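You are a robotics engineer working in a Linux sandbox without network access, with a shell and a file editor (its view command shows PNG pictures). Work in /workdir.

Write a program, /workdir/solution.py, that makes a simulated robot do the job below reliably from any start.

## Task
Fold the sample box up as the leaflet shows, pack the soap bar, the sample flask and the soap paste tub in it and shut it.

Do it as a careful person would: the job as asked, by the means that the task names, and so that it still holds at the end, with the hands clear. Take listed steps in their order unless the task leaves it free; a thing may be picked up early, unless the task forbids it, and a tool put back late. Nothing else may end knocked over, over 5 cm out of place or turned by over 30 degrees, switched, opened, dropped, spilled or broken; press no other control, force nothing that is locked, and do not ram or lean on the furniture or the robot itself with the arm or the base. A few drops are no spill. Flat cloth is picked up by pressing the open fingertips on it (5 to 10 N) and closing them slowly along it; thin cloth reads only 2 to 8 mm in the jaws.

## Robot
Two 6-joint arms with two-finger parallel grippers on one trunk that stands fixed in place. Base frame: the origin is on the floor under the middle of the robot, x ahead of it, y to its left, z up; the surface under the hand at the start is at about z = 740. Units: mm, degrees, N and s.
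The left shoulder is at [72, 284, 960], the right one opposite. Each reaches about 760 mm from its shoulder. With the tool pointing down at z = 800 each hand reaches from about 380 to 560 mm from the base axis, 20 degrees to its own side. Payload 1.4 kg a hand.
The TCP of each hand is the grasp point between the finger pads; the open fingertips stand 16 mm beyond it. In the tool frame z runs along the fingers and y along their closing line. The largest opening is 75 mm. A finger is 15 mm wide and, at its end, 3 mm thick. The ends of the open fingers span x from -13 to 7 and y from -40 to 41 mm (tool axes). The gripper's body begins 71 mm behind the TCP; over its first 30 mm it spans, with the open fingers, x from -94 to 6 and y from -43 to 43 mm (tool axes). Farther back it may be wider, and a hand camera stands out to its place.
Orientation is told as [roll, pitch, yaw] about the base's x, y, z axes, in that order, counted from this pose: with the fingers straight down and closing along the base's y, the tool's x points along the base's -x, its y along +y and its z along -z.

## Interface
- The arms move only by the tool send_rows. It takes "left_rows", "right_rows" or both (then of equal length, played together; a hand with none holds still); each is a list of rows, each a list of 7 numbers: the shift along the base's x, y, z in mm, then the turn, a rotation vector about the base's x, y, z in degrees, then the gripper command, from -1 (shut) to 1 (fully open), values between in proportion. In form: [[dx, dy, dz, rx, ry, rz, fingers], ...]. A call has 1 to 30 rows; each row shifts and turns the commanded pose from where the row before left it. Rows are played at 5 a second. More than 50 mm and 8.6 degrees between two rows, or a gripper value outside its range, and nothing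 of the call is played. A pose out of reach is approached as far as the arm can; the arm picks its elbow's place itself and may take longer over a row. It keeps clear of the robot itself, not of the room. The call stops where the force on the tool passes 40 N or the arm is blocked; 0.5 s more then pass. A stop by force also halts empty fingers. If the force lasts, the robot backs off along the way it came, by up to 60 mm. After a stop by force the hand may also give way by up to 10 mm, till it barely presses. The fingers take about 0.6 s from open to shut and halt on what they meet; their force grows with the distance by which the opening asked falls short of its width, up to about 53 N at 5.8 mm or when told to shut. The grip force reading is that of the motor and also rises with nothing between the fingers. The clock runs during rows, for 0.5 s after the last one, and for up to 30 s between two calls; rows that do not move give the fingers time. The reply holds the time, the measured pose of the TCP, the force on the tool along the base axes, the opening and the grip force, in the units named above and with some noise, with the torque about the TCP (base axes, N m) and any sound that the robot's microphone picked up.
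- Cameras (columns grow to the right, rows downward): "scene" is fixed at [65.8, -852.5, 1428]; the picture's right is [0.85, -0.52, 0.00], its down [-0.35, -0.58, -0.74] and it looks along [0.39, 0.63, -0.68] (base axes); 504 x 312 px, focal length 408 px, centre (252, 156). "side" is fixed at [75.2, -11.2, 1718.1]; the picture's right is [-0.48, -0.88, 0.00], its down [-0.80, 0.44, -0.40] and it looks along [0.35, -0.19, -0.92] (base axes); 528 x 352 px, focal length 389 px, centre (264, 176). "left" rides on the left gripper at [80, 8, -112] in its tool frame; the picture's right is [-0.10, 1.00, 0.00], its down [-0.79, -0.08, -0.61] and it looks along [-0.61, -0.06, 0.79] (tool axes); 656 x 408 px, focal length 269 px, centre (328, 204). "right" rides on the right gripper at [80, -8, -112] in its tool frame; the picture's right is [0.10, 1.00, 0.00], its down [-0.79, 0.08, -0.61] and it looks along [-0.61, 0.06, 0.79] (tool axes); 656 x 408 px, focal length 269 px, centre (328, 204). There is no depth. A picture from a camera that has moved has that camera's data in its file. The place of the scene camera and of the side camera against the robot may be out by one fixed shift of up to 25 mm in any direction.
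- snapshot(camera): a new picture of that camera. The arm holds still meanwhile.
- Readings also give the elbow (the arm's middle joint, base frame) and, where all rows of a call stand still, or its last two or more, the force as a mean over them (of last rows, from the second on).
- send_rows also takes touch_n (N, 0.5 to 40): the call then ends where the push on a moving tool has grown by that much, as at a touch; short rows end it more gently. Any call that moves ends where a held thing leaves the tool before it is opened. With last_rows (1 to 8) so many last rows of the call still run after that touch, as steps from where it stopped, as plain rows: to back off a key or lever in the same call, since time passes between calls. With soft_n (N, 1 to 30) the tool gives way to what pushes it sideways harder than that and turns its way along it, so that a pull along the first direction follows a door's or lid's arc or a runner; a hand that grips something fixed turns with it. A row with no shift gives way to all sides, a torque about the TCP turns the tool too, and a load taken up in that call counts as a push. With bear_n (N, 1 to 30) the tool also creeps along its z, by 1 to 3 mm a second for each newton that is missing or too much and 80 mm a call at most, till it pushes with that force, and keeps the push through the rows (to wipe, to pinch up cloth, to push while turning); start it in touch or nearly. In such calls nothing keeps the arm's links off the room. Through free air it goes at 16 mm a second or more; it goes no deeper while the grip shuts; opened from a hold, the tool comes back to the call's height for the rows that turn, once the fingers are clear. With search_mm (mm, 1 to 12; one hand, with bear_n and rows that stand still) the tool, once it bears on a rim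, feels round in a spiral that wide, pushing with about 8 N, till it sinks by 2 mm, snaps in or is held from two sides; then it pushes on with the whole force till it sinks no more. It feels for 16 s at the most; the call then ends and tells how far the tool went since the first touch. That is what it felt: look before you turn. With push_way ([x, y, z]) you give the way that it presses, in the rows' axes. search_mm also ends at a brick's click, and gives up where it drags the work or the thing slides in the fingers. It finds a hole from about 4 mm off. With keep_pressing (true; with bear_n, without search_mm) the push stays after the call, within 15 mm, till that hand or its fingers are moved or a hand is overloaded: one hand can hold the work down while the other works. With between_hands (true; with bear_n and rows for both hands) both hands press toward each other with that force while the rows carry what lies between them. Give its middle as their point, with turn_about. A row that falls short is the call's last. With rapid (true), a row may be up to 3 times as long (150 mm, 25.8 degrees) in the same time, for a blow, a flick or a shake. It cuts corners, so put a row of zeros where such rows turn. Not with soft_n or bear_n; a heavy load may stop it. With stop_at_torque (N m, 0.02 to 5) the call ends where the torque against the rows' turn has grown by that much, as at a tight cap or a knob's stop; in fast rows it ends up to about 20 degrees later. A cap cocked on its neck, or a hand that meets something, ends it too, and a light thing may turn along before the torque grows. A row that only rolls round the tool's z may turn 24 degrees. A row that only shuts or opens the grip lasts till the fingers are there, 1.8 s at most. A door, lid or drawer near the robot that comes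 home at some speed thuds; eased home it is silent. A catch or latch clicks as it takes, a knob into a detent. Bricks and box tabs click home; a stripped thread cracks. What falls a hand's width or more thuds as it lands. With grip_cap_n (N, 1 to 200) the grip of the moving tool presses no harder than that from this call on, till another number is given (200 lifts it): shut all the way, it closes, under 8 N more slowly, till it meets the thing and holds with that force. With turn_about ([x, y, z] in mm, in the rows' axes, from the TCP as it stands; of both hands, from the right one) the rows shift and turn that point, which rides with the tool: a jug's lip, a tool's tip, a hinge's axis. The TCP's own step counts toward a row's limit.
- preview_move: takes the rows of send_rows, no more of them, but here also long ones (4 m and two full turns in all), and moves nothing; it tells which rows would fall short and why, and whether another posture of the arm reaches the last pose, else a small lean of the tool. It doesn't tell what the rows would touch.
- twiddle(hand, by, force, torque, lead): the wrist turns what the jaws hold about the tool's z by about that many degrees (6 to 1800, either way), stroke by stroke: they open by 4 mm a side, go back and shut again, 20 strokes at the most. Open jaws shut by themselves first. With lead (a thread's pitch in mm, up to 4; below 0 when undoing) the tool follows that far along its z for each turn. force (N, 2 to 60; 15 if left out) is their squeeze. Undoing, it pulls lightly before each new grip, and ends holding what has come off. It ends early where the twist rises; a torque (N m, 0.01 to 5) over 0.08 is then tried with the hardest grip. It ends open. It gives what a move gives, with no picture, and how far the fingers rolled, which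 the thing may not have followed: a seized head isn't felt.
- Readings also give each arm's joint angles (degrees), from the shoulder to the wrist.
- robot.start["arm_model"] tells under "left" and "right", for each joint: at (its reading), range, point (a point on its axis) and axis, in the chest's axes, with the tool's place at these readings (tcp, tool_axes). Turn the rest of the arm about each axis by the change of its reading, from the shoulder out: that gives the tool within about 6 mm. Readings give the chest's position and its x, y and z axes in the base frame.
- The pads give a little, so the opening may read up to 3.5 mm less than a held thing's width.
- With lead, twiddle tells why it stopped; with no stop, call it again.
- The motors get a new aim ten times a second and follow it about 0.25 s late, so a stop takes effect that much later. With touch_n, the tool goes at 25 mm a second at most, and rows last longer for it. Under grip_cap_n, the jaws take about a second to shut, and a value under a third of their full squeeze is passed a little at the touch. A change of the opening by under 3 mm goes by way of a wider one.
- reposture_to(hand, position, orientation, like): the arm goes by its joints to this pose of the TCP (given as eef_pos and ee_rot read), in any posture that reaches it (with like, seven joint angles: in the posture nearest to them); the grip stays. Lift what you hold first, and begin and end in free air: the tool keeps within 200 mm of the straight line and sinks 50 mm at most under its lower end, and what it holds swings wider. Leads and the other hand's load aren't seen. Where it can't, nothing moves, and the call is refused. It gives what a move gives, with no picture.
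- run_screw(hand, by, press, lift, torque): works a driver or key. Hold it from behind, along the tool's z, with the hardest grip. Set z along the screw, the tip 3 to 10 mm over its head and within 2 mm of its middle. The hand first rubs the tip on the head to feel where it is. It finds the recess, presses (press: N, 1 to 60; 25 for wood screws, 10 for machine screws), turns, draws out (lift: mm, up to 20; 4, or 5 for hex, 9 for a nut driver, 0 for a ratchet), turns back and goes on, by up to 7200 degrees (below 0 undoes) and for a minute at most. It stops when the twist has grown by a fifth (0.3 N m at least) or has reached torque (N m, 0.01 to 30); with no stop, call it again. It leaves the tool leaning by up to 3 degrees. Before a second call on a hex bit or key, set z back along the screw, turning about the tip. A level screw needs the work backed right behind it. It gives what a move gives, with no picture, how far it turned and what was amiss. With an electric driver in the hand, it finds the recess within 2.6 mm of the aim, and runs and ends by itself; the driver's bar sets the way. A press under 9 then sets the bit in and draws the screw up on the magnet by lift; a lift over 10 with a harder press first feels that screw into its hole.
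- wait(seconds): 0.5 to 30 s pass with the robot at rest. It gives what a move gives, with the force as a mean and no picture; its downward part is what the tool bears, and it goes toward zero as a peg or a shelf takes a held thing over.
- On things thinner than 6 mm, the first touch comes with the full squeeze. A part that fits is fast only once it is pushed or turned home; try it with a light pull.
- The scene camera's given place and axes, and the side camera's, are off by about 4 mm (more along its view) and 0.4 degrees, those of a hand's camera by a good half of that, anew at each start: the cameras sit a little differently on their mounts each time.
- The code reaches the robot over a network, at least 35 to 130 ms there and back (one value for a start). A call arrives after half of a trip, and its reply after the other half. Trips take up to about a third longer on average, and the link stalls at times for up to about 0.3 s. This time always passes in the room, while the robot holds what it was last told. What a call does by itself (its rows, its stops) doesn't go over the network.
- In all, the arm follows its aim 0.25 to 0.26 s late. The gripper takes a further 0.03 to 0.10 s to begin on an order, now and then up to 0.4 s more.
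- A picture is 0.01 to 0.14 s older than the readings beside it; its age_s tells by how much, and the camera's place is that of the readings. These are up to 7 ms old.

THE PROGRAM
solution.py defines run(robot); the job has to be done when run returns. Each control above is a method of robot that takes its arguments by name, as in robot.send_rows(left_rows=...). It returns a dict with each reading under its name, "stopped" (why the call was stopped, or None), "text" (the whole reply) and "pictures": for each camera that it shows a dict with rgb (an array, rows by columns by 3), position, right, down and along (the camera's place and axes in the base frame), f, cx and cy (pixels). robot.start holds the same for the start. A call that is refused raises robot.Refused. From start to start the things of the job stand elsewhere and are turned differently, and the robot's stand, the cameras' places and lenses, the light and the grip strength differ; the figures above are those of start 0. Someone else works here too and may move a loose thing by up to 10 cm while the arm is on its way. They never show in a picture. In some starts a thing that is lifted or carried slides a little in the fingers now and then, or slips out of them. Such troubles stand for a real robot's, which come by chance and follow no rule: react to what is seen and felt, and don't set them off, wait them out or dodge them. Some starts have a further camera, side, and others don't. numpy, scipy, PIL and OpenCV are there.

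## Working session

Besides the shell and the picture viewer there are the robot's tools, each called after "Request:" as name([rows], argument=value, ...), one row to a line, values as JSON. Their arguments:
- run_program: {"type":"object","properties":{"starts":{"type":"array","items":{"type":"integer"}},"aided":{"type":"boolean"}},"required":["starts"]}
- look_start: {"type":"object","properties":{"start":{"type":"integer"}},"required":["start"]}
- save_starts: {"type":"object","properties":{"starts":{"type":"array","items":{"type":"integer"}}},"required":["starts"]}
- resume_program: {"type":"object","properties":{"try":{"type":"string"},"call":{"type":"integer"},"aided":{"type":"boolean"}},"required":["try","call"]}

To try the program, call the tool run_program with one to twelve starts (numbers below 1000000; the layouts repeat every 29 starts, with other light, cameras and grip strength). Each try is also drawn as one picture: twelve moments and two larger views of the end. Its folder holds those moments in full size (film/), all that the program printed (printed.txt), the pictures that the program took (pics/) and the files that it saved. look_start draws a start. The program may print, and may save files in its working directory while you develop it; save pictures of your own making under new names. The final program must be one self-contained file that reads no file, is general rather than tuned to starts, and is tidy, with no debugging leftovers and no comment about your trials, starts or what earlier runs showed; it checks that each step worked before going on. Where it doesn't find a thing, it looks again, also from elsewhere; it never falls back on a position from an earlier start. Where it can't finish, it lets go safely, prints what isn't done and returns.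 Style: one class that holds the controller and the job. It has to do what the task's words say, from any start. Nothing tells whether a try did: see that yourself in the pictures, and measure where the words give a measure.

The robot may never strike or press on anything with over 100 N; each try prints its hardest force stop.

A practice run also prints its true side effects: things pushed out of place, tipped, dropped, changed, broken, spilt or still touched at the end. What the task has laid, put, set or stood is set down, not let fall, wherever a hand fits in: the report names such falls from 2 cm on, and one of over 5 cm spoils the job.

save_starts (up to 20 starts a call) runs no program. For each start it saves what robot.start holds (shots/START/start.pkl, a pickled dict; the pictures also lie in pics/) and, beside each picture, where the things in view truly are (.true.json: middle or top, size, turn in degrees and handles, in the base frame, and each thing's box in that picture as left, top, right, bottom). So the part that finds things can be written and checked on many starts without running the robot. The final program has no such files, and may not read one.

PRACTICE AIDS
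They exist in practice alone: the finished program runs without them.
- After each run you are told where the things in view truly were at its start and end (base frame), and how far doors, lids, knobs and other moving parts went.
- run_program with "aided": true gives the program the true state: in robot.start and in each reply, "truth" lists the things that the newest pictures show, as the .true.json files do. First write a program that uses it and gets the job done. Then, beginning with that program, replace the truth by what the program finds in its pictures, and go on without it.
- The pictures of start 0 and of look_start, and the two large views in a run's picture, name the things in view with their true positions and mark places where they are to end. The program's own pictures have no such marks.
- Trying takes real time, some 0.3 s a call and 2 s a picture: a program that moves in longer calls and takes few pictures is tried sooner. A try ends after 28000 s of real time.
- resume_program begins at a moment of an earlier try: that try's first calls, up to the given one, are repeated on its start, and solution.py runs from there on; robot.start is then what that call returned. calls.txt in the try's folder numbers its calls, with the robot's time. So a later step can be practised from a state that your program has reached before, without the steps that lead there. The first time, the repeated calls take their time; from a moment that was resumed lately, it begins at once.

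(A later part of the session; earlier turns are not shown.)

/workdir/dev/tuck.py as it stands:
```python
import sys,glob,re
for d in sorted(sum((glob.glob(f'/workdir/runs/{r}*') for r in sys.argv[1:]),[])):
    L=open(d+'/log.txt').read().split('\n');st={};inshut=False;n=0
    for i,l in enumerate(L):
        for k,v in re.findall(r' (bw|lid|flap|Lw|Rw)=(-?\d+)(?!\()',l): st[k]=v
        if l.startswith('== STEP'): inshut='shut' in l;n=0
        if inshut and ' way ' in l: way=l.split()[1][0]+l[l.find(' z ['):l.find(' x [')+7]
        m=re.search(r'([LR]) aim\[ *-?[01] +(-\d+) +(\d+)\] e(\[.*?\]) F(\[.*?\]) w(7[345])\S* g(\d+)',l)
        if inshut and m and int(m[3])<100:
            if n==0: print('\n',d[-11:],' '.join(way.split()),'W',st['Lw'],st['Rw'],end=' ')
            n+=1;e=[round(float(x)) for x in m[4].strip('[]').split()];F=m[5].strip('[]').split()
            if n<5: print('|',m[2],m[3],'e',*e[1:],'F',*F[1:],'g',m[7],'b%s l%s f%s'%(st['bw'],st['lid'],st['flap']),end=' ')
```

```bash
cd /workdir && cat src/40_fold.py src/45_front.py src/48_lid.py; cat dev/build.py
```

```text
    # ---- folding

    def place_of(self, way, key):
        return self.box @ way.base @ key @ way.grip

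    def go(self, way, *keys, push=FREE, **options):
        """Moves along keys of a stroke."""
        return self.move(way.hand, *(self.place_of(way, key) for key in keys), push=(self.box @ way.base)[:3, :3] @ push, **options)

    def follow(self, way, keys, **options):
        """Plays keys of a stroke, one a row."""
        rows = [(self.joints(way.hand, self.place_of(way, key)), width, np.r_[(self.box @ way.base)[:3, :3] @ push, FREE])
                for key, width, push in keys]
        return self.play({way.hand: rows}, **options)

    def reached(self, way):
        """The key of a stroke at which the hand truly is."""
        return inverse(self.box @ way.base) @ self.tip(way.hand) @ inverse(way.grip)

    def come_to(self, way, key, width):
        goal = self.joints(way.hand, self.place_of(way, key))
        if not self.travel(way.hand, goal, width):
            self.arms[way.hand].misses.append(goal)
            raise InterruptedError("the arm was stopped on its way")

    def approach(self, way, key, width):
        """Comes to a stroke's first key and takes a last look at the box from there."""
        self.come_to(way, key, width)
        self.check_box(way)

    def check_box(self, way):
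        """Sets the box's place right by a hand's camera; it must still be near where it was."""
        state, found, against = refine_box([self.look(way.hand)], self.box_state(), np.r_[4, 4, 2, np.full(len(PANELS), 1.5)])
        box = on_table(*state[:3])
        if against > 0.4 * found + 40 or np.linalg.norm(gap(self.box @ way.base, box @ way.base)) > 15:
            raise InterruptedError("the box is not where it was")
        self.put_box(box)

    def press(self, way, key, force, at=FREE):
        """Sets the fingertips down gently at a key and presses there."""
        self.go(way, shift(0, 0, 6) @ key, speed=30)
        self.settle(way.hand, 3.5, 2)
        self.go(way, key, push=-3 * EZ, speed=5)
        if not self.bear(way.hand, -force * EZ, at):
            self.arms[way.hand].misses.append(self.arms[way.hand].aim)
            raise InterruptedError("the arm could not press there")

    def hold_down(self, hold, force=HOLD):
        self.approach(hold, shift(0, 0, 25), 0)
        self.press(hold, np.eye(4), force)

    def along(self, name):
        """Bases along the part of a crease where its panel has the full width, with their costs."""
        places = np.linspace(-1, 1, 5) * (24 if "wing" in name or name in FRONT else 50)
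        return shift(0, 15 * ("wing" in name), 0) @ self.crease(name) @ shift(places, 0, 0), (places / 100) ** 2

    def lift_stroke(self, name, tilt, least=0):
        length = PANELS[name][4]
        keys = [(lift_pose(-3, length, 25), length + 18, FREE), (lift_pose(-3, length), length + 18, -PRESS * EZ),
                (lift_pose(45, length - 4), length + 4, -PRESS * EZ)]
        keys += [(turn(EX, part) @ pinch_pose(length, least), least, -4 * EZ) for part in (0, tilt)]
        return make_stroke(*self.along(name), jaw_grips(range(-30, 31, 10)), keys, FRONT[:3] if name in FRONT else (name,))

    def lift(self, name, way):
        """Grips a flat panel between its edge and its crease and tilts it up."""
        length, outward = PANELS[name][4], np.sign(way.grip[1, 1]) * EY
        way = SimpleNamespace(**vars(way) | {"base": way.base @ shift(0, (0, 2.5, -1.5)[self.variant % 3], 0)})

        def held():
            return self.reading[way.hand + "_gripper_force"] > 8 and self.reading[way.hand + "_width"] > length - 16

        self.approach(way, lift_pose(-3, length, 25), length + 18)
        self.press(way, lift_pose(-3, length, 1), 10, at=-16 * outward)
        self.grip(way.hand, length + 4, grip_cap_n=200)
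        sink = np.clip(self.reached(way)[2, 3] - 2, -8, 0)
        self.go(way, lift_pose(-2, length, sink + 1), push=-PRESS * EZ, at=-12 * outward)
        self.grip(way.hand, length - 22, grip_cap_n=(19, 16, 22, 16)[self.variant % 4])
        width = self.reading[way.hand + "_width"]
        if held():
            self.go(way, *(lift_pose(part, width, sink - 1) for part in np.linspace(0, 45, 4)), push=-PRESS * EZ, at=-width / 2 * outward, speed=30)
            self.note(self.robot.wait(seconds=12))
        lifted, width = held(), self.reading[way.hand + "_width"]
        self.grip(way.hand, width + 7, grip_cap_n=200)
        if not lifted:
            raise InterruptedError("the card slipped out of the fingers")
        self.go(way, *(lift_pose(part, width + 7, 1) for part in (30, 15, 0)), push=-6 * EZ, at=-width / 2 * outward, speed=30)
        self.angles[name] = 23

    def straddle(self, name, way):
        """Lowers the jaws over a panel that stands ajar."""
        width = ajar_width(self.angles[name])
        key = pinch_pose(PANELS[name][4], width)
        self.approach(way, shift(0, 0, 35) @ key, width + 22)
        self.go(way, key, speed=30)

    def pinch_up(self, name, way, angle):
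        """Shuts the jaws on a panel that stands ajar, which sets it upright, and bends it on to an angle."""
        length = PANELS[name][4]
        widths = np.linspace(min(length - 8, ajar_width(self.angles[name]) + 6), 0, 15)
        keys = [(pinch_pose(length, width), 0, -5 * EZ) for width in widths]
        self.grip(way.hand, 0, grip_cap_n=18)
        self.follow(way, keys, grip_cap_n=35)
        self.check_card(way.hand)
        tilted = turn(EX, np.linspace(0, angle - 90, 5)) @ keys[-1][0]
        self.go(way, *tilted, push=-6 * EZ, speed=30)
        self.note(self.robot.wait(seconds=15))
        self.angles[name] = rest_angle(angle)
        self.go(way, *tilted[::-1], push=-4 * EZ, speed=40)
        self.grip(way.hand, 30, grip_cap_n=200)
        self.go(way, shift(0, 0, 35) @ tilted[0])

    def check_card(self, hand):
        if not 1 < self.reading[hand + "_width"] < 9:
            raise InterruptedError("the card is not between the fingers")

    def flatten(self, name, way, angle):
        """Presses a standing panel over to an angle with the back of the leaning fingers."""
        def key(part):
            edge = carry(turn(EX, part), (0, PANELS[name][4], -CARD / 2))
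            tip = edge - carry(turn(EX, max(part, 142)), 11 * EY)
            return shift(*tip) @ turn(EX, 42) @ shift(0, 3, 0), 0, -np.interp(part, (80, 95), (3, 8)) * EZ

        self.approach(way, shift(0, 6, 25) @ key(80)[0], 0)
        self.go(way, key(80)[0], speed=25)
        self.follow(way, [key(part) for part in range(80, 126, 2)])
        for part in range(126, 176, 2):
            self.follow(way, [key(part)])
            tip = self.reached(way)[:3, 3]
            if np.degrees(np.arctan2(tip[2] + 1.5, tip[1])) > angle:
                break
        self.note(self.robot.wait(seconds=10))
        self.angles[name] = rest_angle(angle)
        self.go(way, *(key(back)[0] for back in (part, 140, 120)), shift(0, 6, 25) @ key(100)[0], speed=40)

    @staticmethod
    def ear_pose(name, angle, height=0):
        """Jaws astride an ear at an angle, from the foot of its crease."""
        return turn(EZ, np.prod(np.sign(PANELS[name][1])) * angle) @ shift(37, 0, 31 + height)

    def ear_stroke(self, name, start, end):
        """Jaws that turn an ear, held so that the fingers' broad end is not wedged between ear and side."""
        across, along = np.sign(PANELS[name][1])
        base = shift(91.5 * across, 78.2 * along, CARD / 2) @ turn(EY, 3 * across) @ turn(EZ, 90 * along)
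        keys = [(self.ear_pose(name, start, 40), 36, FREE)] + [(self.ear_pose(name, a), 30, FREE) for a in np.linspace(start, end, 5)]
        grips, costs = jaw_grips()
        wedged = (grips[:, 0, 0] > 0) & (grips[:, 0, 2] > (0.05 if end > 125 else 0.4 if end > 85 else 1))
        return make_stroke([base], [0], (grips[~wedged], costs[~wedged]), keys, (name, PANELS[name][0]))

    def twist_ear(self, name, way, start, end):
        """Pinches an ear and turns it about its crease."""
        self.approach(way, self.ear_pose(name, start, 40), 36)
        self.go(way, self.ear_pose(name, start), speed=40)
        self.settle(way.hand, 2.5)
        self.grip(way.hand, 0, grip_cap_n=45)
        self.check_card(way.hand)
        back = max(start, 0.6 * end)
        self.follow(way, [(self.ear_pose(name, angle), 0, -4 * EZ) for angle in np.linspace(start, end, int(end - start) // 4)])
        self.note(self.robot.wait(seconds=10))
        self.angles[name] = rest_angle(end)
        self.follow(way, [(self.ear_pose(name, angle), 0, -4 * EZ) for angle in np.linspace(end, back, 12)])
        self.go(way)
        self.grip(way.hand, 30, grip_cap_n=200)
        self.go(way, self.ear_pose(name, back, 40))

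    def pinch_grips(self, name, places, depth=20):
        """Jaws astride a raised panel."""
        grips, costs = jaw_grips()
        edge = self.crease(name) @ turn(EX, self.angles[name] - 90) @ shift(places, 0, PANELS[name][4] - depth)
        return (edge[:, None] @ grips).reshape(-1, 4, 4), np.tile(costs, len(places))

    def carry_way(self, box, route):
        """The best way to slide the box along a route by one of its sides."""
        keys, ways = [(shift(0, 0, 30), 30, FREE)] + [(inverse(box) @ pose, 30, FREE) for pose in (box, *route)], []
        for name in SIDES:
            grips, costs = self.pinch_grips(name, (-45, 0, 45))
            clear = clearance(hand_balls(box @ grips, 30), self.room + self.loose_blocks(box, (name,))) > 6
            if self.angles[name] > 40 and clear.any():
                moving = *PANELS, *filter(self.is_inside, self.items)
                ways.append(self.plan(make_stroke([np.eye(4)], [0], (grips[clear], costs[clear]), keys, moving), box))
        return min(filter(None, ways), key=lambda way: way.cost, default=None)

    def slide_box(self, route):
        """Slides the box along a route, in several goes where one grip cannot take it all the way."""
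        while route:
            legs = (route[:count] for count in range(len(route), 0, -1))
            way, leg = next(((way, leg) for leg in legs if (way := self.carry_way(self.box, leg))), (None, None))
            if not way:
                return
            keys, route = inverse(self.box) @ np.array(leg), route[len(leg):]
            self.approach(way, shift(0, 0, 30), 30)
            self.go(way, np.eye(4), speed=40)
            self.grip(way.hand, 0, grip_cap_n=30)
            self.check_card(way.hand)
            if not self.go(way, *shift(0, 0, 1.5) @ keys, speed=50):
                self.put_box(self.box @ self.reached(way))
                raise InterruptedError("the box did not come along")
            self.settle(way.hand, 3)
            self.grip(way.hand, 30, grip_cap_n=200)
            self.go(way, shift(0, 0, 35) @ keys[-1])
            self.put_box(self.box @ keys[-1])
            self.withdraw()
            self.observe()

    def put_box(self, pose):
        """Notes a new pose of the box, and so of the samples in it."""
        box = on_table(*pose[:2, 3], heading(pose))
        self.items.update({name: box @ inverse(self.box) @ self.items[name] for name in self.items if self.is_inside(name)})
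        self.box = box

    @staticmethod
    def raise_key(angle):
        """A key with a fingertip under the inner wall, pushing the front wall up to an angle."""
        edge = carry(turn(EX, angle) @ shift(0, 49.1, 0) @ turn(EX, np.interp(angle, (0, 10), (30, 40))), (0, 52.6, -4.5))
        tip = edge - carry(turn(EX, max(72, angle + 40)), np.interp(angle, (4, 40, 88), (16, 25, 21)) * EY)
        tip = np.maximum(tip - np.interp(angle, (0, 16), (6, 0)) * EY, (0, -99, 3))
        push = carry(turn(EX, np.interp(angle, (30, 88), (55, 120))), np.interp(angle, (-1, 12, 40, 60), (0, 4.5, 3.2, 2.8)) * EZ)
        width = np.interp(angle, (35, 80), (0, 50))
        return shift(*tip) @ turn(EX, -np.interp(angle, (5, 40), (27, 35))) @ shift(0, width / 2, 0), width, push

    @staticmethod
    def hook_key(angle):
        """A key with the fingers astride the corner of front wall and inner wall, pushing it up to an angle."""
        tip = carry(turn(EX, angle), (0, np.interp(angle, (50, 86), (42, 38)), -2))
        return shift(*tip) @ turn(EX, -45) @ shift(0, -17, 0), 34, carry(turn(EX, angle + 15), angle / 35 * EZ)

    @staticmethod
    def roll_key(angle):
        """A key with the inner fingertip rolling the inner wall over while the other comes to back the front wall."""
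        tilt, width, inward, down = (np.interp(angle, (40, 55, 75, 100, 130), values) for values in (
            (35, 35, 30, 18, 8), (50, 48, 41, 34, 27), (2.8, 3, 2.4, 1.8, 2), (2, 5, 7, 8.5, 10)))
        tip = carry(shift(0, 1.5, 55.6) @ turn(EX, angle), (0, 2.5, 27))
        return shift(*tip) @ turn(EX, -tilt) @ shift(0, width / 2, 0), width, (0, -inward, -down)

    def raise_keys(self):
        """The keys that push the front wall up from where it stands, after one at which the fingers are still clear of it."""
        wall = self.angles["front wall"]
        low = wall < 7 or sum(self.angles[name] for name in FRONT[:3]) < 75
        keys = list(map(self.raise_key, range(-1, 90, 2)) if low else map(self.hook_key, np.linspace(max(wall - 5, 5), 86, 32)))
        return [(shift(0, 24 if low else 50, 0) @ keys[0][0], keys[0][1], FREE), *keys]

    def roll_stroke(self):
        """Jaws near one end of the front wall, with the gripper's body over the other end, where it comes down at last."""
        clear, *keys = self.raise_keys()
        keys = [(shift(0, 0, 25) @ clear[0], *clear[1:]), clear, keys[8], keys[30], self.roll_key(50), self.roll_key(95),
                (shift(0, -3.4, 15), 26, -10 * EZ), (shift(0, -3.4, 8), 12, -15 * EZ), (shift(0, -3.4, 66), 30, FREE)]
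        place, pitch, flip = grid((-45, -65), range(-20, 11, 10), (0, 180))
        pitches = np.where(np.arange(len(keys)) < len(keys) - 2, pitch[:, None], 20)
        grips = (turn(EZ, flip) @ shift(place, 0, 1))[:, None] @ turn(EY, pitches) @ DOWN
        return make_stroke([self.crease("front wall")], [0], (grips, (pitch / 30) ** 2 + (place / 100) ** 2), keys, FRONT + SIDES)

    def roll_front(self, way):
        """Pushes the front wall up, rolls the inner wall over the ears and pinches both together."""
        (clear, width, _), *keys = self.raise_keys()
        self.approach(way, shift(0, 0, 25) @ clear, width)
        self.go(way, clear, speed=40)
        self.settle(way.hand, 2)
        self.go(way, keys[0][0], speed=25)
        self.follow(way, keys)
        hook = np.clip(self.angles["wall top"] + self.angles["inner wall"], 40, 80)
        for chunk in np.array_split(np.linspace(hook, 130, 30), 3):
            if abs((self.tip(way.hand) - self.aim(way.hand))[2, 3]) > 20:
                raise InterruptedError("the fingers slipped off the inner wall")
            self.follow(way, [self.roll_key(angle) for angle in chunk])
        keys = [(shift(0, y, z) @ turn(EX, tilt), 0, -10 * EZ) for y, z, tilt in np.linspace((-8, 30, -6), (-3.4, 22, 0), 5)]
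        self.follow(way, keys, grip_cap_n=30)
        self.grip(way.hand, 0)
        self.grip(way.hand, 0, grip_cap_n=200)
        self.note(self.robot.wait(seconds=4))
        if not 6.5 < self.reading[way.hand + "_width"] < 12:
            raise InterruptedError("the inner wall did not come down")
        self.angles.update(dict.fromkeys(FRONT[:3], 90))

    def lock_front(self, way):
        """Bears on the rolled wall with the gripper's body, and squeezes it till its tabs click into the floor."""
        key = shift(0, self.reached(way)[1, 3] + 3.4, 0) @ way.keys[-2]
        self.grip(way.hand, 13)
        self.go(way, key, speed=25)
        for force in (14, 23, 25, 27, 27, 27):
            self.go(way, key, push=-force * EZ, at=RAIL)
            self.locked = self.clicks > 1
            self.grip(way.hand, 0)
            self.grip(way.hand, 13)
            if self.locked:
                self.angles.update(dict.fromkeys(FRONT + SIDES, 89.5))
                break
        self.go(way)
        self.grip(way.hand, 30)
        self.go(way, way.keys[-1])

    def lid_sweep(self):
        return np.concatenate([self.card_points(LID[1:], {"back wall": angle}) for angle in np.linspace(self.angles["back wall"], 90, 9)[1:]])

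    def open_stroke(self):
        """Jaws on a wing that take the lid up and half way back; the wing pivots between the pads as far as the hand lags."""
        angles, crease = np.array([0, 0, 16, 32, 48, 67, 48, 32, 32]), self.crease("back wall")
        poses = crease @ turn(EX, angles - self.angles["back wall"]) @ inverse(crease) @ shift(0, 0, np.r_[30, np.zeros(7), 40])
        grips, costs = (np.concatenate(part) for part in zip(*(self.pinch_grips(name, (-15, 15)) for name in WINGS)))
        lags = np.array([[0], [0.3], [0.6]])
        pivots = shift(0, 0, -10) @ turn(EY, (-lags * np.sign(grips[:, 0, 1]))[..., None] * angles) @ shift(0, 0, 10)
        grips, costs = np.concatenate(grips[:, None] @ pivots), np.concatenate(costs / 2 + lags)
        blocks = self.loose_blocks(self.box, (*WINGS, *SAMPLES), -9)
        clear = ((clearance(hand_balls(self.box @ grips, 30), blocks) > 5) & (grips[..., 2, 2] < -0.72)).all(1)
        return make_stroke([np.eye(4)], [0], (grips[clear], costs[clear]), [(pose, 30, FREE) for pose in poses], LID, sweep=self.lid_sweep())

    def raise_lid(self, way):
        self.approach(way, way.keys[0], 30)
        self.go(way, np.eye(4), speed=40)
        self.grip(way.hand, 0, grip_cap_n=16)
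        self.check_card(way.hand)
        self.go(way, *way.keys[2:6], push=1.8 * EZ)
        self.note(self.robot.wait(seconds=10))
        self.go(way, *way.keys[6:8])
        self.grip(way.hand, 30, grip_cap_n=200)
        self.go(way, way.keys[8])
        self.angles["back wall"] = 22

    @staticmethod
    def lid_key(angle, sprung):
        """A key with the shut fingers behind the lid, which stands at an angle to the table.

        A lid that has sprung open is met near its crease, so that the back wall comes up with it.
        """
        wall = min(angle, np.interp(angle, (100, 157), (50, 90)) if sprung else 90)
        inset = np.interp(angle, (90, 140, 157), (135, 100, 75) if sprung else (40, 60, 75))
        lid = turn(EX, wall) @ shift(0, 49, 0) @ turn(EX, angle - wall)
        tip = carry(lid, (0, 153, -3.5)) - carry(turn(EX, max(70, angle)), inset * EY)
        push = carry(turn(EX, np.interp(angle, (20, 60, 100, 160), (70, 70, 100, 170))), np.interp(angle, (60, 135), (1.5, 2.2)) * EZ)
        return shift(*tip[:2], max(tip[2], 4)) @ turn(EX, -35), 0, push

    def lid_keys(self):
        """The keys that push the lid up and over, and those that take it on down once the other hand has left the box."""
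        _, y, z = self.edge("lid")
        first = min(np.degrees(np.arctan2(z, y - 81.5)) - 2, 75)
        return [[self.lid_key(angle, self.angles["lid"] > 25) for angle in angles] for angles in (np.linspace(first, 126, 49), range(127, 158))]

    @staticmethod
    def tuck_key(lid, flap, force=0, width=WIDE_FORK):
        """A key with one fingertip on the flap and the other on the lid."""
        edge = shift(0, 0, 49) @ turn(EX, lid) @ shift(0, 152.9, 0)
        front = carry(edge @ turn(EX, flap), (0, 27, -CARD / 2))
        tilt = lid - 180 + np.degrees(np.arcsin((carry(inverse(edge), front)[2] + CARD / 2) / width))
        return shift(*front) @ turn(EX, tilt) @ shift(0, width / 2, 0), width, (0, force, -np.interp(lid, (160, 161), (1.5, 3.5)))

    @staticmethod
    def home_key(height, tilt=-4, force=0):
        """A key with one fingertip over the front part of the lid; the more upright the hand, the wider it opens."""
        width = np.interp(tilt, (-4, 9, 19), (WIDE_FORK, FORK + 6, FORK))
        return shift(0, -104, height) @ turn(EX, tilt) @ shift(0, -width / 2, 0), width, -force * EZ

    def soap_key(self):
        return shift(22 * np.sign(self.lying("soap bar")[0, 3]), -106, 23.5) @ turn(EX, 33)

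    def shut_stroke(self):
        lean, yaw = grid(range(-30, 31, 15), range(0, 181, 30))
        grips = turn(EY, lean) @ turn(EZ, yaw) @ DOWN, (lean / 30) ** 2
        up, down = self.lid_keys()
        keys = [(shift(0, 30, 10) @ up[0][0], 0, FREE), *up[::16], down[-1],
                (shift(0, 30, 80) @ turn(EX, -25), 0, FREE), (shift(0, 8, 2) @ turn(EX, -25), 0, -HOLD * EZ)]
        return make_stroke([self.crease("back wall")], [0], grips, keys, LID + EARS[2:], sweep=self.lid_sweep())

    def tuck_stroke(self):
        keys = [(shift(0, 0, 45) @ self.soap_key(), 0, FREE), (self.soap_key(), 0, -14 * EZ),
                (shift(0, -10, 25) @ self.tuck_key(157, 60, 0, FORK)[0], FORK, FREE), self.tuck_key(157, 60, 0, FORK),
                self.tuck_key(170, TUCK, 3, FORK), self.tuck_key(157, 55), self.tuck_key(160, TUCK, 8),
                self.home_key(52, force=8), self.home_key(85)]
        return make_stroke([self.crease("back wall")], [0], jaw_grips(), keys, LID + FRONT + tuple(SAMPLES), 4)

    def lower_lid(self, way, fork):
        """Pushes the lid over while the other hand holds the box down, and lets that hand take it over."""
        up, down = self.lid_keys()
        self.approach(fork, shift(0, 0, 45) @ self.soap_key(), 0)
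        self.press(fork, self.soap_key(), 14)
        self.come_to(way, shift(0, 30, 10) @ up[0][0], 0)
        self.go(way, up[0][0])
        self.follow(way, up)
        self.go(fork)
        self.go(fork, shift(0, -30, 45) @ self.soap_key())
        before = self.box_state()
        self.angles.update({"back wall": 90, "lid": 36})
        self.travel(fork.hand, REST)
        if np.diff(agreement([self.look("scene")], np.array([self.box_state(), before]), 8)) > 60:
            raise InterruptedError("the lid did not come up")
        self.follow(way, down)
        self.settle(way.hand, 2.5)
        first = self.tuck_key(157, self.angles["lid flap"], 0, FORK)[0]
        self.angles["lid"] = 67
        self.come_to(fork, shift(0, -10, 25) @ first, FORK)
        self.go(fork, shift(0, 0, 12) @ first)
        if np.linalg.norm(gap(self.tip(fork.hand), self.aim(fork.hand))[:3]) > 20:
            raise InterruptedError("the box has slid forward")
        self.settle(fork.hand, 2)
        self.go(fork, first, push=-1.5 * EZ, speed=20)
        self.go(way, shift(0, 15, 15) @ down[-1][0])

    def back_up_box(self, way):
        """Stands the shut fingers on the mat behind the back wall; gives how far the box can still go back."""
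        stand = turn(EX, -25)
        stand = shift(0, 2.5 - tip_corner(stand @ way.grip, -EY)[1], -CARD / 2 - tip_corner(stand @ way.grip, -EZ)[2]) @ stand
        self.go(way, shift(0, 15, 80) @ stand, shift(0, 6, 20) @ stand)
        self.press(way, stand, HOLD)
        return np.clip(tip_corner(self.reached(way) @ way.grip, -EY)[1] - CARD / 2, 0, 6)

    def tuck_flap(self, fork):
        """Bends the flap in with the flat of a finger, leads it past the front wall and draws the other fingertip near.

        Where the flap lands on the wall, the hand comes back and bends it harder; where the lid gives way instead, less hard.
        """
        hard = 4.5 if "lid flap" in self.overbent else 7.5
        self.overbent["lid flap"] = TUCK
        for _ in range(3):
            parts = list(np.linspace((157, self.angles["lid flap"], 0), (160, TUCK, hard), 24))
            self.follow(fork, [self.tuck_key(*part) for part in parts])
            force = hard
            for lid in range(160, 178, 3):
                give = (self.reached(fork) - self.tuck_key(lid, TUCK)[0])[1, 3]
                force = np.clip(force - 0.3 * (give - 5), 2, hard)
                if give > 20:
                    break
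                parts += [(part, TUCK, force) for part in np.linspace(lid, lid + 3, 7)]
                self.follow(fork, [self.tuck_key(*part) for part in parts[-7:]])
                _, y, z = carry(self.reached(fork), WIDE_FORK / 2 * EY)
                if z - LID_TOP < 0.18 * (2 - y):
                    self.follow(fork, [self.tuck_key(lid + 3, TUCK, *part) for part in np.linspace((force / 2, WIDE_FORK), (1, FORK), 8)])
                    return True
            self.follow(fork, [self.tuck_key(lid, flap, force / 4) for lid, flap, force in parts[::-1]])
            hard += 1.5 if give < 6 else -2
        return False

    def press_home(self, fork):
        """Takes the front finger out, opening so that the lid is not wedged between the fingers, and presses with the other."""
        self.follow(fork, [self.home_key(64, tilt, 3) for tilt in np.linspace(24, -4, 15)])
        for force in range(2, 14):
            self.go(fork, self.home_key(52)[0], push=-force * EZ, speed=15)
            if not 49.5 < carry(self.reached(fork), WIDE_FORK / 2 * EY)[2] < 80:
                break
        self.note(self.robot.wait(seconds=20))
        self.angles.update({"back wall": 88, "lid": 92, "lid flap": 88})

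    def shut_lid(self, way):
        fork = way.hold
        self.lower_lid(way, fork)
        fork.base = fork.base @ shift(0, self.back_up_box(way), 0)
        self.follow(fork, [self.tuck_key(157, self.angles["lid flap"], 0, width) for width in np.linspace(FORK, WIDE_FORK, 8)])
        if self.tuck_flap(fork):
            self.press_home(fork)
        self.go(fork)
        self.go(fork, shift(0, 0, 33) @ self.reached(fork), speed=30)
        self.go(way)
        self.go(way, shift(0, 25, 70) @ self.reached(way))

import sys,glob,base64,zlib,pickle
src=''.join(open(f).read() for f in sorted(glob.glob('/workdir/src/[0-8]*.py')))
if len(sys.argv)>1:
    src+=open('/workdir/dev/devtail.py').read()
    st=None;src+='\nBUILT=%d\n'%__import__('time').time()
    if len(sys.argv)>2:
        d=pickle.load(open(f'/workdir/runs/{sys.argv[2]}/state_{sys.argv[3]}.pkl','rb'));d['reading'].pop('pictures',None)
        print('resume call',d['calls']);st=base64.b64encode(zlib.compress(pickle.dumps(d)))
    src+='\nimport base64,zlib\nSTATE=%s\n'%('zlib.decompress(base64.b64decode(%r))'%st if st else None)
    src+=open(f'/workdir/dev/{sys.argv[1]}.py').read()
else: src+=open('/workdir/src/90_run.py').read()
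open('/workdir/solution.py','w').write(src)
compile(src,'solution.py','exec')
```

```bash
cd /workdir && cat dev/st; for r in 092 093 094 095 096; do for d in runs/${r}_start*; do f=$(ls $d/log*.txt 2>/dev/null | head -1); [ -n "$f" ] && awk -v d=$d '/== STEP/{s=$0} /stop in row/{print d, s, substr($0,1,130)}' $f; done; done | cut -c1-230 | grep -E "096_|pack" 
```

```text
#!/bin/bash
# dev/st run_start step [last] : log of one step
awk -v a="$2" -v b="${3:-$2}" '$0~"^== STEP "a" "{f=1} f{print} $0~"^MARK "b" "{exit}' /workdir/runs/$1/log.txt | sed "s/  */ /g;s/\[ /[/g;s/ \]/]/g;s/ aim//" | grep -vE "look|^cpu" | awk '/^[0-9]+ [0-9.]+ /{$2=""}{print}'| cut -c1-${W:-150}
runs/094_start43 == STEP 26 pack the soap paste tub 1086 stop in row 1 (left hand): the force on the tool passed its limit at 40 N (the readings are from after the stop); the command
runs/094_start49 == STEP 25 pack the soap paste tub 910 stop in row 1 (left hand): the held thing left the tool; the commanded pose is now the measured one w0.0 g4 w74.9 g0 tub(264 1
runs/095_start54 == STEP 23 pack the soap paste tub 984 stop in row 2 (left hand): the arm was blocked (hand on something outside); the commanded pose is now the measured one w75.1 g
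runs/096_start53 == STEP 12 roll the front wall over 532 stop in row 10 (left hand): the held thing left the tool; the commanded pose is now the measured one w27.1 g4 w0.0 g39 Ls=84 R
runs/096_start59 == STEP 13 roll the front wall over 567 stop in row 10 (right hand): the held thing left the tool; the commanded pose is now the measured one w0.0 g46 w27.0 g1 Lfe=90
runs/096_start59 == STEP 13 roll the front wall over 580 stop in row 2 (right hand): the held thing left the tool; the commanded pose is now the measured one w0.0 g46 w16.0 g1 iw=120 
runs/096_start60 == STEP 12 crease the inner wall 550 stop in row 13 (left hand): the force on the tool passed its limit at 41 N (the readings are from after the stop); the command
runs/096_start60 == STEP 14 roll the front wall over 633 stop in row 7 (left hand): the held thing left the tool; the commanded pose is now the measured one w16.3 g3 w0.3 g37 Ls=88 Rs
runs/096_start60 == STEP 23 pack the soap paste tub 1004 stop in row 2 (left hand): the held thing left the tool; the commanded pose is now the measured one w24.8 g2 w74.9 g0 tub(441
runs/096_start60 == STEP 26 pack the soap paste tub 1088 stop in row 1 (left hand): the held thing left the tool; the commanded pose is now the measured one w14.5 g1 w74.9 g0 bar(484
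runs/096_start66 == STEP 21 pack the sample flask 911 stop in row 9 (right hand): the held thing left the tool; the commanded pose is now the measured one w74.7 g0 w2.3 g0 ask(496 
runs/096_start75 == STEP 11 crease the inner wall 447 stop in row 1 (left hand): the force on the tool passed its limit at 40 N (the readings are from after the stop); the commande
runs/096_start76 == STEP 6 fold the right front ear in 198 stop in row 19 (right hand): the force on the tool passed its limit at 40 N (the readings are from after the stop) (forearm on
runs/096_start76 == STEP 13 roll the front wall over 475 stop in row 10 (left hand): the held thing left the tool; the commanded pose is now the measured one w26.8 g4 w0.0 g43 Ls=83 f
runs/096_start76 == STEP 13 roll the front wall over 494 stop in row 1 (left hand): the held thing left the tool; the commanded pose is now the measured one w13.2 g5 w0.0 g43 box(415 
runs/096_start97 == STEP 2 fold the left side up 93 stop in row 12 (left hand): the force on the tool passed its limit at 40 N (the readings are from after the stop); the commande
runs/096_start97 == STEP 3 fold the left side up 118 stop in row 13 (left hand): the force on the tool passed its limit at 40 N (the readings are from after the stop); the command
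```

```bash
cd /workdir && W=170 dev/st 096_start76 4 7 | cut -c1-200 | head -80; python3 dev/tuck.py 096 | cut -c1-220
```

```text
== STEP 4 fold the right front ear in
142  R[-40 32 30] e[-4.8 2.2 -0.8] F[-6 -2 1] w0.0 g42
 vis chk [-1.3 0.6 -0.1]
144  R[-40 32 11] e[-2.2 2. 3.2] F[0 1 2] w0.0 g42
145  R[-40 32 11] e[-0.2 0.8 -0.2] F[-4 -1 1] w0.0 g43
146  R[-40 32 5] e[-2. 0.2 -0.3] F[0 0 6] w0.0 g43 box(421 91 741 y34 t0) bw=0 lid=0
147  R[-40 32 5] e[-2.4 0.2 -1.] F[0 1 8] w0.0 g42
148  R[-40 32 5] e[-2.8 0.2 -1.5] F[-3 0 10] w0.0 g43
149  R[-40 32 5] e[-2.7 0.3 -1.8] F[-1 0 12] w0.0 g42
150  R[-40 32 5] e[-2.9 0.4 -2.1] F[-1 0 14] w0.0 g42
151  R[-40 32 5] e[-3.4 0.4 -2.3] F[0 1 16] w0.0 g42 lid=-0
152  L[95 -115 74] e[-0.5 -8.5 -0.5] F[-4 7 0] w36.0 g0
 vis chk [-1.3 0.6 -0.1]
!! failed the box is not where it was
154  R[-40 32 5] e[-1.8 0.1 -0.2] F[-4 -1 7] w0.0 g42
155  L[42 270 310] e[-2.3 -0.5 3.5] F[1 -1 2] w36.0 g0
156  R[-51 38 38] e[0.6 4.5 1.3] F[5 2 -1] w0.0 g42
157  R[-353 -286 312] e[-2.1 0.5 2.5] F[1 -1 2] w0.0 g42
 sure 0.86 1
159  L[38 -44 71] e[-2.9 -3.2 0.8] F[-2 5 1] w74.9 g0
161  L[37 279 310] e[-1.8 -0.6 2.4] F[2 -2 3] w74.9 g0
162  L[-30 34 128] e[-2.7 -1.8 -0.6] F[-3 4 0] w74.9 g0
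164  L[37 279 310] e[-4.7 0.2 2.2] F[1 -2 2] w74.9 g0
 sure 0.98 3
 vis obs 4s [-1.9 -0.2 0.2] Ls=86(83)
MARK 4 call 164
== STEP 5 fold the right front ear in
165  R[-40 -42 29] e[-5.3 1.1 -3.3] F[1 0 2] w0.0 g42
 vis chk [-1.9 -1.5 0.1]
167  R[-40 -42 10] e[-2. 2.6 1.9] F[0 0 2] w0.0 g42
168  R[-40 -42 10] e[-0.7 1.2 -0.] F[-4 -1 2] w0.0 g42
169  R[-40 -42 4] e[-2.8 0.4 -0.6] F[0 1 4] w0.0 g42
170  R[-40 -42 4] e[-3.1 0.8 -1.2] F[0 1 8] w0.0 g42
171  R[-40 -42 4] e[-3.2 1.3 -1.7] F[0 2 12] w0.0 g42
172  R[-40 -42 4] e[-3.4 1.6 -2.1] F[-1 2 12] w0.0 g42
173  R[-40 -42 4] e[-3.5 1.5 -2.3] F[-1 1 14] w0.0 g43
174  R[-40 -42 4] e[-3.7 1.5 -2.6] F[-2 2 15] w0.0 g42
175  L[95 -115 74] e[2.2 -12.6 7.9] F[-4 7 0] w36.0 g0
 vis chk [-1.9 -1.5 0.1]
!! failed the box is not where it was
177  R[-40 -42 4] e[-2. 0.4 -1.] F[-3 2 7] w0.0 g43 Rfe=-0
178  L[43 272 310] e[-1.8 -0.5 4.9] F[2 -2 2] w36.0 g0 box(422 91 741 y34 t0)
179  R[-52 -42 38] e[0.5 0. 2.3] F[4 2 -1] w0.0 g42 lid=0
180  R[-354 -283 312] e[-1.7 -0.5 2.9] F[2 -1 3] w0.0 g42
 sure 0.86 1
182  L[38 -44 71] e[-2.5 -1.6 -0.5] F[-1 7 0] w74.9 g0
184  L[37 279 310] e[-2.3 0.1 2.3] F[2 -1 2] w74.9 g0
185  L[-30 34 128] e[-1.1 -1.7 -1.8] F[-3 4 0] w74.9 g0
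187  L[37 279 310] e[-3.8 1.3 3.6] F[0 -2 2] w74.9 g0
 sure 0.98 3
 vis obs 3s [-1.9 -0. 0.3]
MARK 5 call 187
== STEP 6 fold the right front ear in
188  R[-40 35 30] e[-3.6 3.7 -0.8] F[-4 -1 1] w0.0 g42
 vis chk [-0.9 0.5 -0.]
190  R[-40 35 11] e[-3.4 3.5 0.9] F[1 0 1] w0.0 g42
191  R[-40 35 11] e[-2.2 -0.4 -2.7] F[-7 -1 1] w0.0 g43
192  R[-40 35 5] e[-2.5 -0. -0.3] F[0 1 6] w0.0 g42
193  R[-40 35 5] e[-2.8 0.1 -0.8] F[-1 0 9] w0.0 g43
194  R[-40 35 5] e[-3.1 0.3 -1.] F[0 1 12] w0.0 g42
195  R[-40 35 5] e[-3.3 0.3 -1.4] F[1 1 14] w0.0 g42
196  R[-40 35 5] e[-3.5 0. -1.7] F[1 1 14] w0.0 g42 lid=-0
197  R[-40 35 5] e[-3.6 0. -2.] F[0 2 16] w0.0 g42
198 stop in row 19 (right hand): the force on the tool passed its limit at 40 N (the readings are from after the stop) (forearm on the other arm); the commanded pose is n
201  R[-42 35 5] e[-0.2 0. -0.8] F[1 0 3] w0.0 g0
202  R[-42 35 5] e[-0.3 0.4 -0.6] F[2 0 5] w0.0 g0
203  R[-42 35 5] e[-0.7 0.3 -0.7] F[2 1 8] w0.0 g0
204  R[-42 35 5] e[-0.8 0.1 -1.1] F[3 1 11] w0.0 g0
205  R[-42 35 5] e[-1. 0.1 -1.6] F[-1 0 10] w0.0 g0
205  L[95 -112 59] e[0.1 0.2 0.1] F[1 -3 1] w35.9 g0
!! failed the arm was stopped on its way
206  R[-42 35 5] e[0.7 0. 0.9] F[-2 0 2] w0.0 g0
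207  L[41 271 310] e[-2.9 1.6 1.8] F[3 -1 2] w35.9 g0
208  R[-54 35 38] e[-0.4 2.9 0.1] F[5 2 -1] w0.0 g0
209  R[-355 -285 312] e[-0.9 0.6 2.8] F[2 0 2] w0.0 g0
 sure 0.86 1
211  L[38 -44 71] e[-2.7 -0.8 0.1] F[-1 7 1] w75.3 g0
213  L[37 279 310] e[-1.1 -0.2 2.4] F[1 -1 2] w75.3 g0
214  L[-30 34 128] e[0.3 -2.1 0.] F[-2 3 0] w75.3 g0
216  L[37 279 310] e[-2.9 2.3 1.2] F[1 -2 3] w75.3 g0

 096_start51 l z [-0.2 0. -1. ] x [ 1. W 98 97 | -38 93 e -1 -1 F -2 1 g 0 b87 l71 f6 | -21 78 e 6 0 F -9 3 g 4 b85 l75 f113 | -22 72 e 6 0 F -3 2 g 2 b86 l77 f112 | -23 66 e 5 0 F -2 1 g 2 b86 l80 f111 
 096_start53 l z [-0.2 0. -1. ] x [ 1. W 9 92 | -39 93 e -2 -3 F -2 1 g 0 b85 l73 f6 | -21 78 e 6 -1 F -9 2 g 3 b86 l76 f111 | -22 72 e 7 -1 F -3 2 g 2 b86 l79 f111 | -23 66 e 6 -2 F -2 1 g 2 b86 l82 f110 
 096_start57 l z [ 0.2 0. -1. ] x [ 1. W 92 10 | -41 93 e -3 1 F -2 1 g 0 b89 l68 f60 | -23 78 e 10 1 F -8 2 g 3 b85 l74 f115 | -25 72 e 10 2 F -2 2 g 0 b86 l76 f114 | -26 66 e 6 0 F -1 2 g 1 b86 l78 f109 
 096_start59 r z [ 0.2 0. -1. ] x [-1. W 94 96 | -37 92 e -2 -2 F -4 1 g 0 b87 l71 f61 | -21 78 e 6 1 F -10 2 g 3 b85 l75 f112 | -22 72 e 5 -2 F -3 2 g 3 b86 l79 f110 | -23 66 e 5 -4 F -3 2 g 2 b86 l82 f110 
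 096_start64 l z [ 0. 0. -1.] x [ 1. W 96 94 | -42 92 e 0 0 F -4 1 g 0 b87 l70 f61 | -24 77 e 9 4 F -11 3 g 3 b85 l74 f115 | -25 71 e 7 -1 F -1 2 g 2 b86 l78 f112 | -26 65 e 6 -2 F -1 1 g 2 b86 l80 f111 
 096_start65 r z [ 0.5 0. -0.9] x [-0. W 89 90 | -38 95 e -1 -4 F -4 1 g 0 b89 l69 f64 | -21 79 e 6 1 F -11 1 g 3 b86 l76 f110 | -22 74 e 7 -6 F -3 2 g 4 b86 l80 f108 | -23 68 e 7 -7 F -3 2 g 2 b86 l83 f108 
 096_start66 r z [ 0.2 0. -1. ] x [-1. W 9 94 | -38 93 e -2 -2 F -4 0 g 0 b85 l73 f60 | -21 78 e 5 2 F -11 2 g 4 b85 l75 f113 | -22 72 e 4 -2 F -2 2 g 3 b86 l79 f110 | -23 66 e 4 -3 F -2 0 g 3 b86 l82 f110 
 096_start75 r z [ 0.2 0. -1. ] x [ 1. W 93 95 | -41 93 e 0 -3 F -9 0 g 0 b86 l72 f59 | -24 78 e 8 4 F -14 3 g 4 b85 l75 f113 | -25 72 e 4 -6 F 2 2 g 3 b86 l80 f108 | -26 66 e 4 -6 F 1 3 g 3 b87 l83 f108 
 096_start76 l z [ 0. 0. -1.] x [ 1. W 95 95 | -40 92 e -2 0 F -2 1 g 0 b87 l70 f60 | -22 77 e 8 1 F -10 3 g 3 b85 l75 f113 | -23 71 e 8 0 F -1 1 g 2 b86 l78 f111 | -24 65 e 6 -2 F -1 0 g 2 b86 l81 f110 
 096_start85 l z [ 0. 0. -1.] x [ 1. W 89 95 | -38 92 e -2 -3 F -2 2 g 0 b86 l72 f59 | -21 77 e 5 -2 F -7 3 g 3 b86 l76 f111 | -22 71 e 5 -4 F -5 4 g 2 b86 l80 f110 | -23 65 e 5 -5 F -5 4 g 2 b86 l83 f110 
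 096_start97 r z [ 0.2 0. -1. ] x [ 1. W 96 97 | -41 93 e -2 -1 F -11 0 g 0 b87 l71 f59 | -23 78 e 9 6 F -14 2 g 3 b85 l73 f115 | -24 72 e 4 -4 F 4 2 g 2 b86 l79 f109 | -25 66 e 4 -4 F 3 1 g 3 b86 l82 f109 
```

```bash
cd /workdir && grep -h "other arm" runs/09*_start*/log.txt | cut -c1-200 | head; echo; W=260 dev/st 096_start51 7 7 | grep -B8 -A3 "!! failed" | cut -c1-260; W=260 dev/st 096_start85 5 5 | grep -B8 -A3 "!! failed" | cut -c1-260; sed -n 200,330p src/00_head.py; cat dev/lib.py | head -70; ls runs/096_start76 | head -20
```

```text
372 stop  right hand out of reach, approached as far as the arm can: row 25 (row 25: the arm would meet the other arm; short by 5.0 mm and 1.0 degrees) w0.0 g37 w36.3 g0 
198 stop in row 4 (right hand): the force on the tool passed its limit at 40 N (the readings are from after the stop) (forearm on the other arm); the commanded pose is now the measured one w30.3 g0 w0
330 stop  right hand out of reach, approached as far as the arm can: row 6 (row 6: the arm would meet the other arm; short by 26.0 mm and 3.0 degrees) w74.8 g0 w0.0 g40 
340 stop  right hand out of reach, approached as far as the arm can: row 5 (row 5: the arm would meet the other arm; short by 18.0 mm and 2.0 degrees) w74.8 g0 w0.0 g39 
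423 stop  right hand out of reach, approached as far as the arm can: row 2 (row 2: the arm would meet the other arm; short by 24.0 mm and 3.0 degrees) w0.0 g37 w35.8 g0 
198 stop in row 19 (right hand): the force on the tool passed its limit at 40 N (the readings are from after the stop) (forearm on the other arm); the commanded pose is now the measured one w35.9 g0 w

275  L[-60 90 186] e[-1.1 1.2 0.4] F[1 0 2] w74.8 g0
277  L[145 246 312] e[0.1 -0.3 2.8] F[-1 0 -3] w74.8 g0
 sure 0.97 3
 vis obs 5s [2. -0. 0.2]
 way right cost 1.83 base [-91.5 78.2 1.4] z [0.1 0. -1.] x [-0. -1. -0.]
 way left cost 1.57 base [45. 250. 2.8] z [-0.6 -0.3 -0.8] x [0.3 0.8 -0.6]
278 stop left hand out of reach, approached as far as the arm can: row 14 (row 14: the arm would meet the robot's body; short by 4.0 mm and 1.0 degrees) w0.3 g28 w30.0 g0 
280  L[39 250 34] e[0. 0. 0.] F[0 0 -1] w0.3 g28
!! failed the arm was stopped on its way
281  R[-344 -245 308] e[-0.9 1.3 -4.2] F[-1 0 1] w30.0 g0
282  L[132 239 312] e[-1.1 0.3 1.5] F[0 2 -2] w0.3 g28
 sure 0.82 1
178  R[-63 157 120] e[4. 1.1 -1.6] F[4 -7 1] w74.9 g0
181  R[-437 429 300] e[-1. 2.4 2.4] F[-2 -1 2] w74.9 g0
 sure 0.92 3
 vis obs 5s [-2. 2.8 0.1]
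 way left cost 4.09 base [-91.5 -78.2 1.4] z [0.1 0.2 -1.] x [0. -1. -0.2]
 way right cost 2.29 base [0. 180. 2.8] z [0.8 -0. -0.6] x [-0.3 0.9 -0.4]
182 stop right hand out of reach, approached as far as the arm can: row 26 (row 26: the arm would meet the robot's body; short by 13.0 mm and 2.0 degrees) w75.3 g0 w0.1 g44 
184  R[-10 174 91] e[0. 0. 0.] F[1 0 0] w0.1 g45
!! failed the arm was stopped on its way
185  L[83 -10 312] e[0.6 -1.2 -2.6] F[3 1 -4] w75.3 g0
186  R[-446 419 300] e[0.6 1.6 2.2] F[-1 -2 2] w0.1 g44
 sure 0.80 1
def lead_for(hand, q, force, at=FREE):
    """How far the command has to lead the joints to push with a force, and the share of it that they are given."""
    poses = links(hand, q)
    lead = np.degrees(joint_torque(hand, poses, carry(poses[6], at), force) / STIFFNESS)
    length = np.linalg.norm(carry(forward(hand, q + lead) - poses[6], -TIP * EZ), axis=-1)
    share = 1 / np.maximum(np.maximum(length / LONGEST_LEAD, (length - 4.7 * np.linalg.norm(force, axis=-1)) / 38), 1)
    return lead * share[..., None], share


def weight_torque(hand, q):
    """Rough torque of the arm's own weight on each joint."""
    poses = links(hand, q)
    points = np.array(poses)[:, :3, 3]
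    centres = (points[1] + points[2]) / 2, (points[2] + points[3]) / 2, points[4], points[4] + 70 * poses[6][:3, 2]
    return sum(joint_torque(hand, poses, centre, -weight * EZ) * (np.arange(6) <= link)
               for link, centre, weight in zip((1, 2, 3, 4), centres, (13.7, 9.8, 7.8, 6.9)))


def hand_balls(tip, width):
    """Balls (centre, radius) that cover a gripper and its camera, but for the ends of the fingers."""
    fingers = [carry(tip @ shift(0, side * width / 2, 0), FINGER_BALLS[:, :3] * (1, side, 1)) for side in (1, -1)]
    return (np.concatenate(fingers + [carry(tip, HAND_BALLS[:, :3])], -2),
            np.r_[FINGER_BALLS[:, 3], FINGER_BALLS[:, 3], HAND_BALLS[:, 3]])


def tip_balls(tip, width):
    """Balls that cover the ends of the fingers."""
    ends = [carry(tip @ shift(0, side * (width / 2 + 1), 0), [(2, 0, -4), (-5, 0, -6), (2, 0, -16), (-14, 0, -16)]) for side in (1, -1)]
    return np.concatenate(ends, -2), np.full(8, 4)


def arm_balls(hand, q, width):
    poses = links(hand, q)
    parts = [hand_balls(poses[6], width)] + [(carry(poses[link], balls[:, :3]), balls[:, 3]) for link, balls in ARM_BALLS.items()]
    return np.concatenate([centres for centres, _ in parts], -2), np.concatenate([radii for _, radii in parts])


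def block_distance(points, block):
    """Distance of points from a block, given as its pose with its lowest and highest corner."""
    pose, low, high = block
    local = (points - pose[:3, 3]) @ pose[:3, :3]
    beyond = np.maximum(low - local, local - high)
    return np.linalg.norm(np.maximum(beyond, 0), axis=-1) + np.minimum(beyond.max(-1), 0)


def sample_block(name, pose):
    return pose, *np.outer((-0.5, 0.5), SAMPLES[name][0])


def clearance(balls, blocks):
    """Least distance between a set of balls, or each of many sets, and some blocks."""
    centres, radii = balls
    return np.min([(block_distance(centres, block) - radii).min(-1) for block in blocks], 0, initial=999)


def ball_distance(balls, others):
    """Least distance between each set of balls and one other set."""
    (centres, radii), (points, sizes) = balls, others
    squares = (centres ** 2).sum(-1)[..., None] - 2 * centres @ points.T + (points ** 2).sum(-1)
    return (np.sqrt(np.abs(squares)) - radii[:, None] - sizes).min((-1, -2))


def tightness(spare, ample):
    """What it costs to have less room to spare than is ample."""
    return 4 * np.clip(1 - spare / ample, 0, 1) ** 3 + 99 * (spare < 0)


def flat_crease(name):
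    """A crease's frame on the flat blank: x along it, y toward its panel, z up."""
    _, middle, way, _, _ = PANELS[name]
    return shift(*middle, CARD / 2) @ turn(EZ, way - 90)


def rest_angle(bend):
    """The angle to which a crease springs back after it was bent so far."""
    return 0.6 * bend - 1


def folded(angles):
    """For each panel, the pose that takes it from the flat blank to where the folds put it."""
    poses = {"floor": np.eye(4)}
    for name, (parent, *_) in PANELS.items():
        poses[name] = poses[parent] @ flat_crease(name) @ turn(EX, angles[name]) @ inverse(flat_crease(name))
    return poses


def project(view, camera, points):
    """Pixels of points as a camera at the given pose sees them."""
    local = (points - camera[:3, 3]) @ camera[:3, :3]
    return local[..., :2] / np.maximum(local[..., 2:], 1) * view["f"] + (view["cx"] - 0.5, view["cy"] - 0.5)


def unproject(view, camera, pixels, height):
    """Points at a height that the pixels show."""
    flat = (np.asarray(pixels, float) - (view["cx"] - 0.5, view["cy"] - 0.5)) / view["f"]
    rays = flat @ camera[:3, :2].T + camera[:3, 2]
    return camera[:3, 3] + rays * (height - camera[2, 3]) / np.minimum(rays[..., 2:], -1e-3)


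def sample(image, pixels, outside=np.nan):
    grid = np.asarray(pixels, np.float32).reshape(-1, pixels.shape[-2], 2)
    values = cv2.remap(image, grid, None, cv2.INTER_LINEAR, borderValue=(outside,) * 3)
    return values.reshape(pixels.shape[:-1] + image.shape[2:])


def edge_points(corners, spacing):
    """Points along the lines that join some corners on the blank's upper face, each with its outward normal."""
    points = []
    for a, b in zip(corners, corners[1:]):
        length = np.linalg.norm(b - a)
        if length > 6:
            way, count = (b - a) / length, max(1, int(length / spacing))
            for along in (np.arange(count) + 0.5) / count * (length - 2) + 1:
                points.append([(*(a + along * way), CARD), (way[1], -way[0], 0)])
    return np.array(points)


def outline_points(spacing):
    half = edge_points(OUTLINE, spacing)
    return np.r_[half, half * (-1, 1, 1)]


import sys,pickle,glob,time,os;sys.path.insert(0,'/workdir/dev')
exec(compile(''.join(open(f).read() for f in sorted(glob.glob('/workdir/src/[0-8]*.py'))),'src','exec'))
open('/workdir/src','r') if 0 else None
from mont import mont
np.set_printoptions(precision=1, suppress=True, linewidth=200)
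TR=pickle.load(open('/workdir/dev/true.pkl','rb'))
def startviews(k):
    st=pickle.load(open(f'/workdir/shots/{k}/start.pkl','rb'))
    return st,{n:dict(v,image=v['rgb'].astype(np.float32),pose=frame(np.c_[v["right"],v["down"],v["along"]],v["position"])) for n,v in st['pictures'].items()}
exec(open('/workdir/dev/devtail.py').read())
TB=pickle.load(open('/workdir/dev/tables.pkl','rb'))
def offline(k):
    st=pickle.load(open(f'/workdir/shots/{k}/start.pkl','rb'))
    c=BoxPacker(SimpleNamespace(start=st));c.T=dict(TR[k][3]);c.T.pop('box folding leaflet',0);trueroom(c);setroom(c,TB[k]);c.box=on_table(*TR[k][:3])
    for a in c.arms.values(): a.aim=REST
    return c
def loadstate(d,m):
    c=BoxPacker.__new__(BoxPacker);c.__dict__.update(pickle.load(open(f'/workdir/runs/{d}/state_{m}.pkl','rb')));return c
_W={}
def loadview(f):
    d=os.path.dirname(f)
    if d not in _W: _W[d]=pickle.load(open(max(glob.glob(d+'/state_*.pkl'),key=os.path.getmtime),'rb'))
    v=pickle.load(open(f,'rb'));cam=f[:-4].split('_')[-1];v['cam']=cam;v['state']=_W[d]
    v['image']=v['rgb'].astype(np.float32)*(170/np.maximum(_W[d]['whites'].get(cam,np.array([170,170,170],np.float32)),60));return v
agree.txt
calls.txt
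film
film.png
log.txt
moves.pk
pics
printed.txt
solution.py
state_1.pkl
state_10.pkl
state_11.pkl
state_12.pkl
state_13.pkl
state_14.pkl
state_15.pkl
state_16.pkl
state_17.pkl
state_18.pkl
state_19.pkl
```

```bash
cd /workdir && grep -E "^(152|175|198|205) " runs/096_start76/log.txt | cut -c1-400; grep -E "^ *(152|175|198)\b" runs/096_start76/calls.txt | cut -c1-300; cat dev/pics.py; ls runs/096_start76/film | head -20
```

```text
152 409.5 L aim[  95 -115   74] e[-0.5 -8.5 -0.5] F[-4  7  0] w36.0 g0 
175 460.2 L aim[  95 -115   74] e[  2.2 -12.6   7.9] F[-4  7  0] w36.0 g0 
198 stop in row 19 (right hand): the force on the tool passed its limit at 40 N (the readings are from after the stop) (forearm on the other arm); the commanded pose is now the measured one w35.9 g0 w0.0 g0 
205 516.9 R aim[-42  35   5] e[-1.   0.1 -1.6] F[-1  0 10] w0.0 g0 
205 516.9 L aim[  95 -112   59] e[0.1 0.2 0.1] F[ 1 -3  1] w35.9 g0 
152 409.5 s send_rows
175 460.2 s send_rows
198 511.3 s send_rows
exec(open('/workdir/dev/lib.py').read())
d=sys.argv[1];ims=[]
for n in sys.argv[2:]:
    f=glob.glob(f'/workdir/runs/{d}/v{int(n):03d}_*.pkl')[0];v=pickle.load(open(f,'rb'));im=v['rgb'][:,:,::-1].copy();cv2.putText(im,f.split('/')[-1],(5,20),0,0.6,(0,255,255),2);ims.append(im)
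cv2.imwrite('/workdir/tmp/a.png',mont(ims,2))
00_0s.png
01_90s.png
02_255s.png
03_473s.png
04_674s.png
05_950s.png
06_1223s.png
07_1614s.png
08_1767s.png
09_1960s.png
10_2240s.png
11_2395s.png
```

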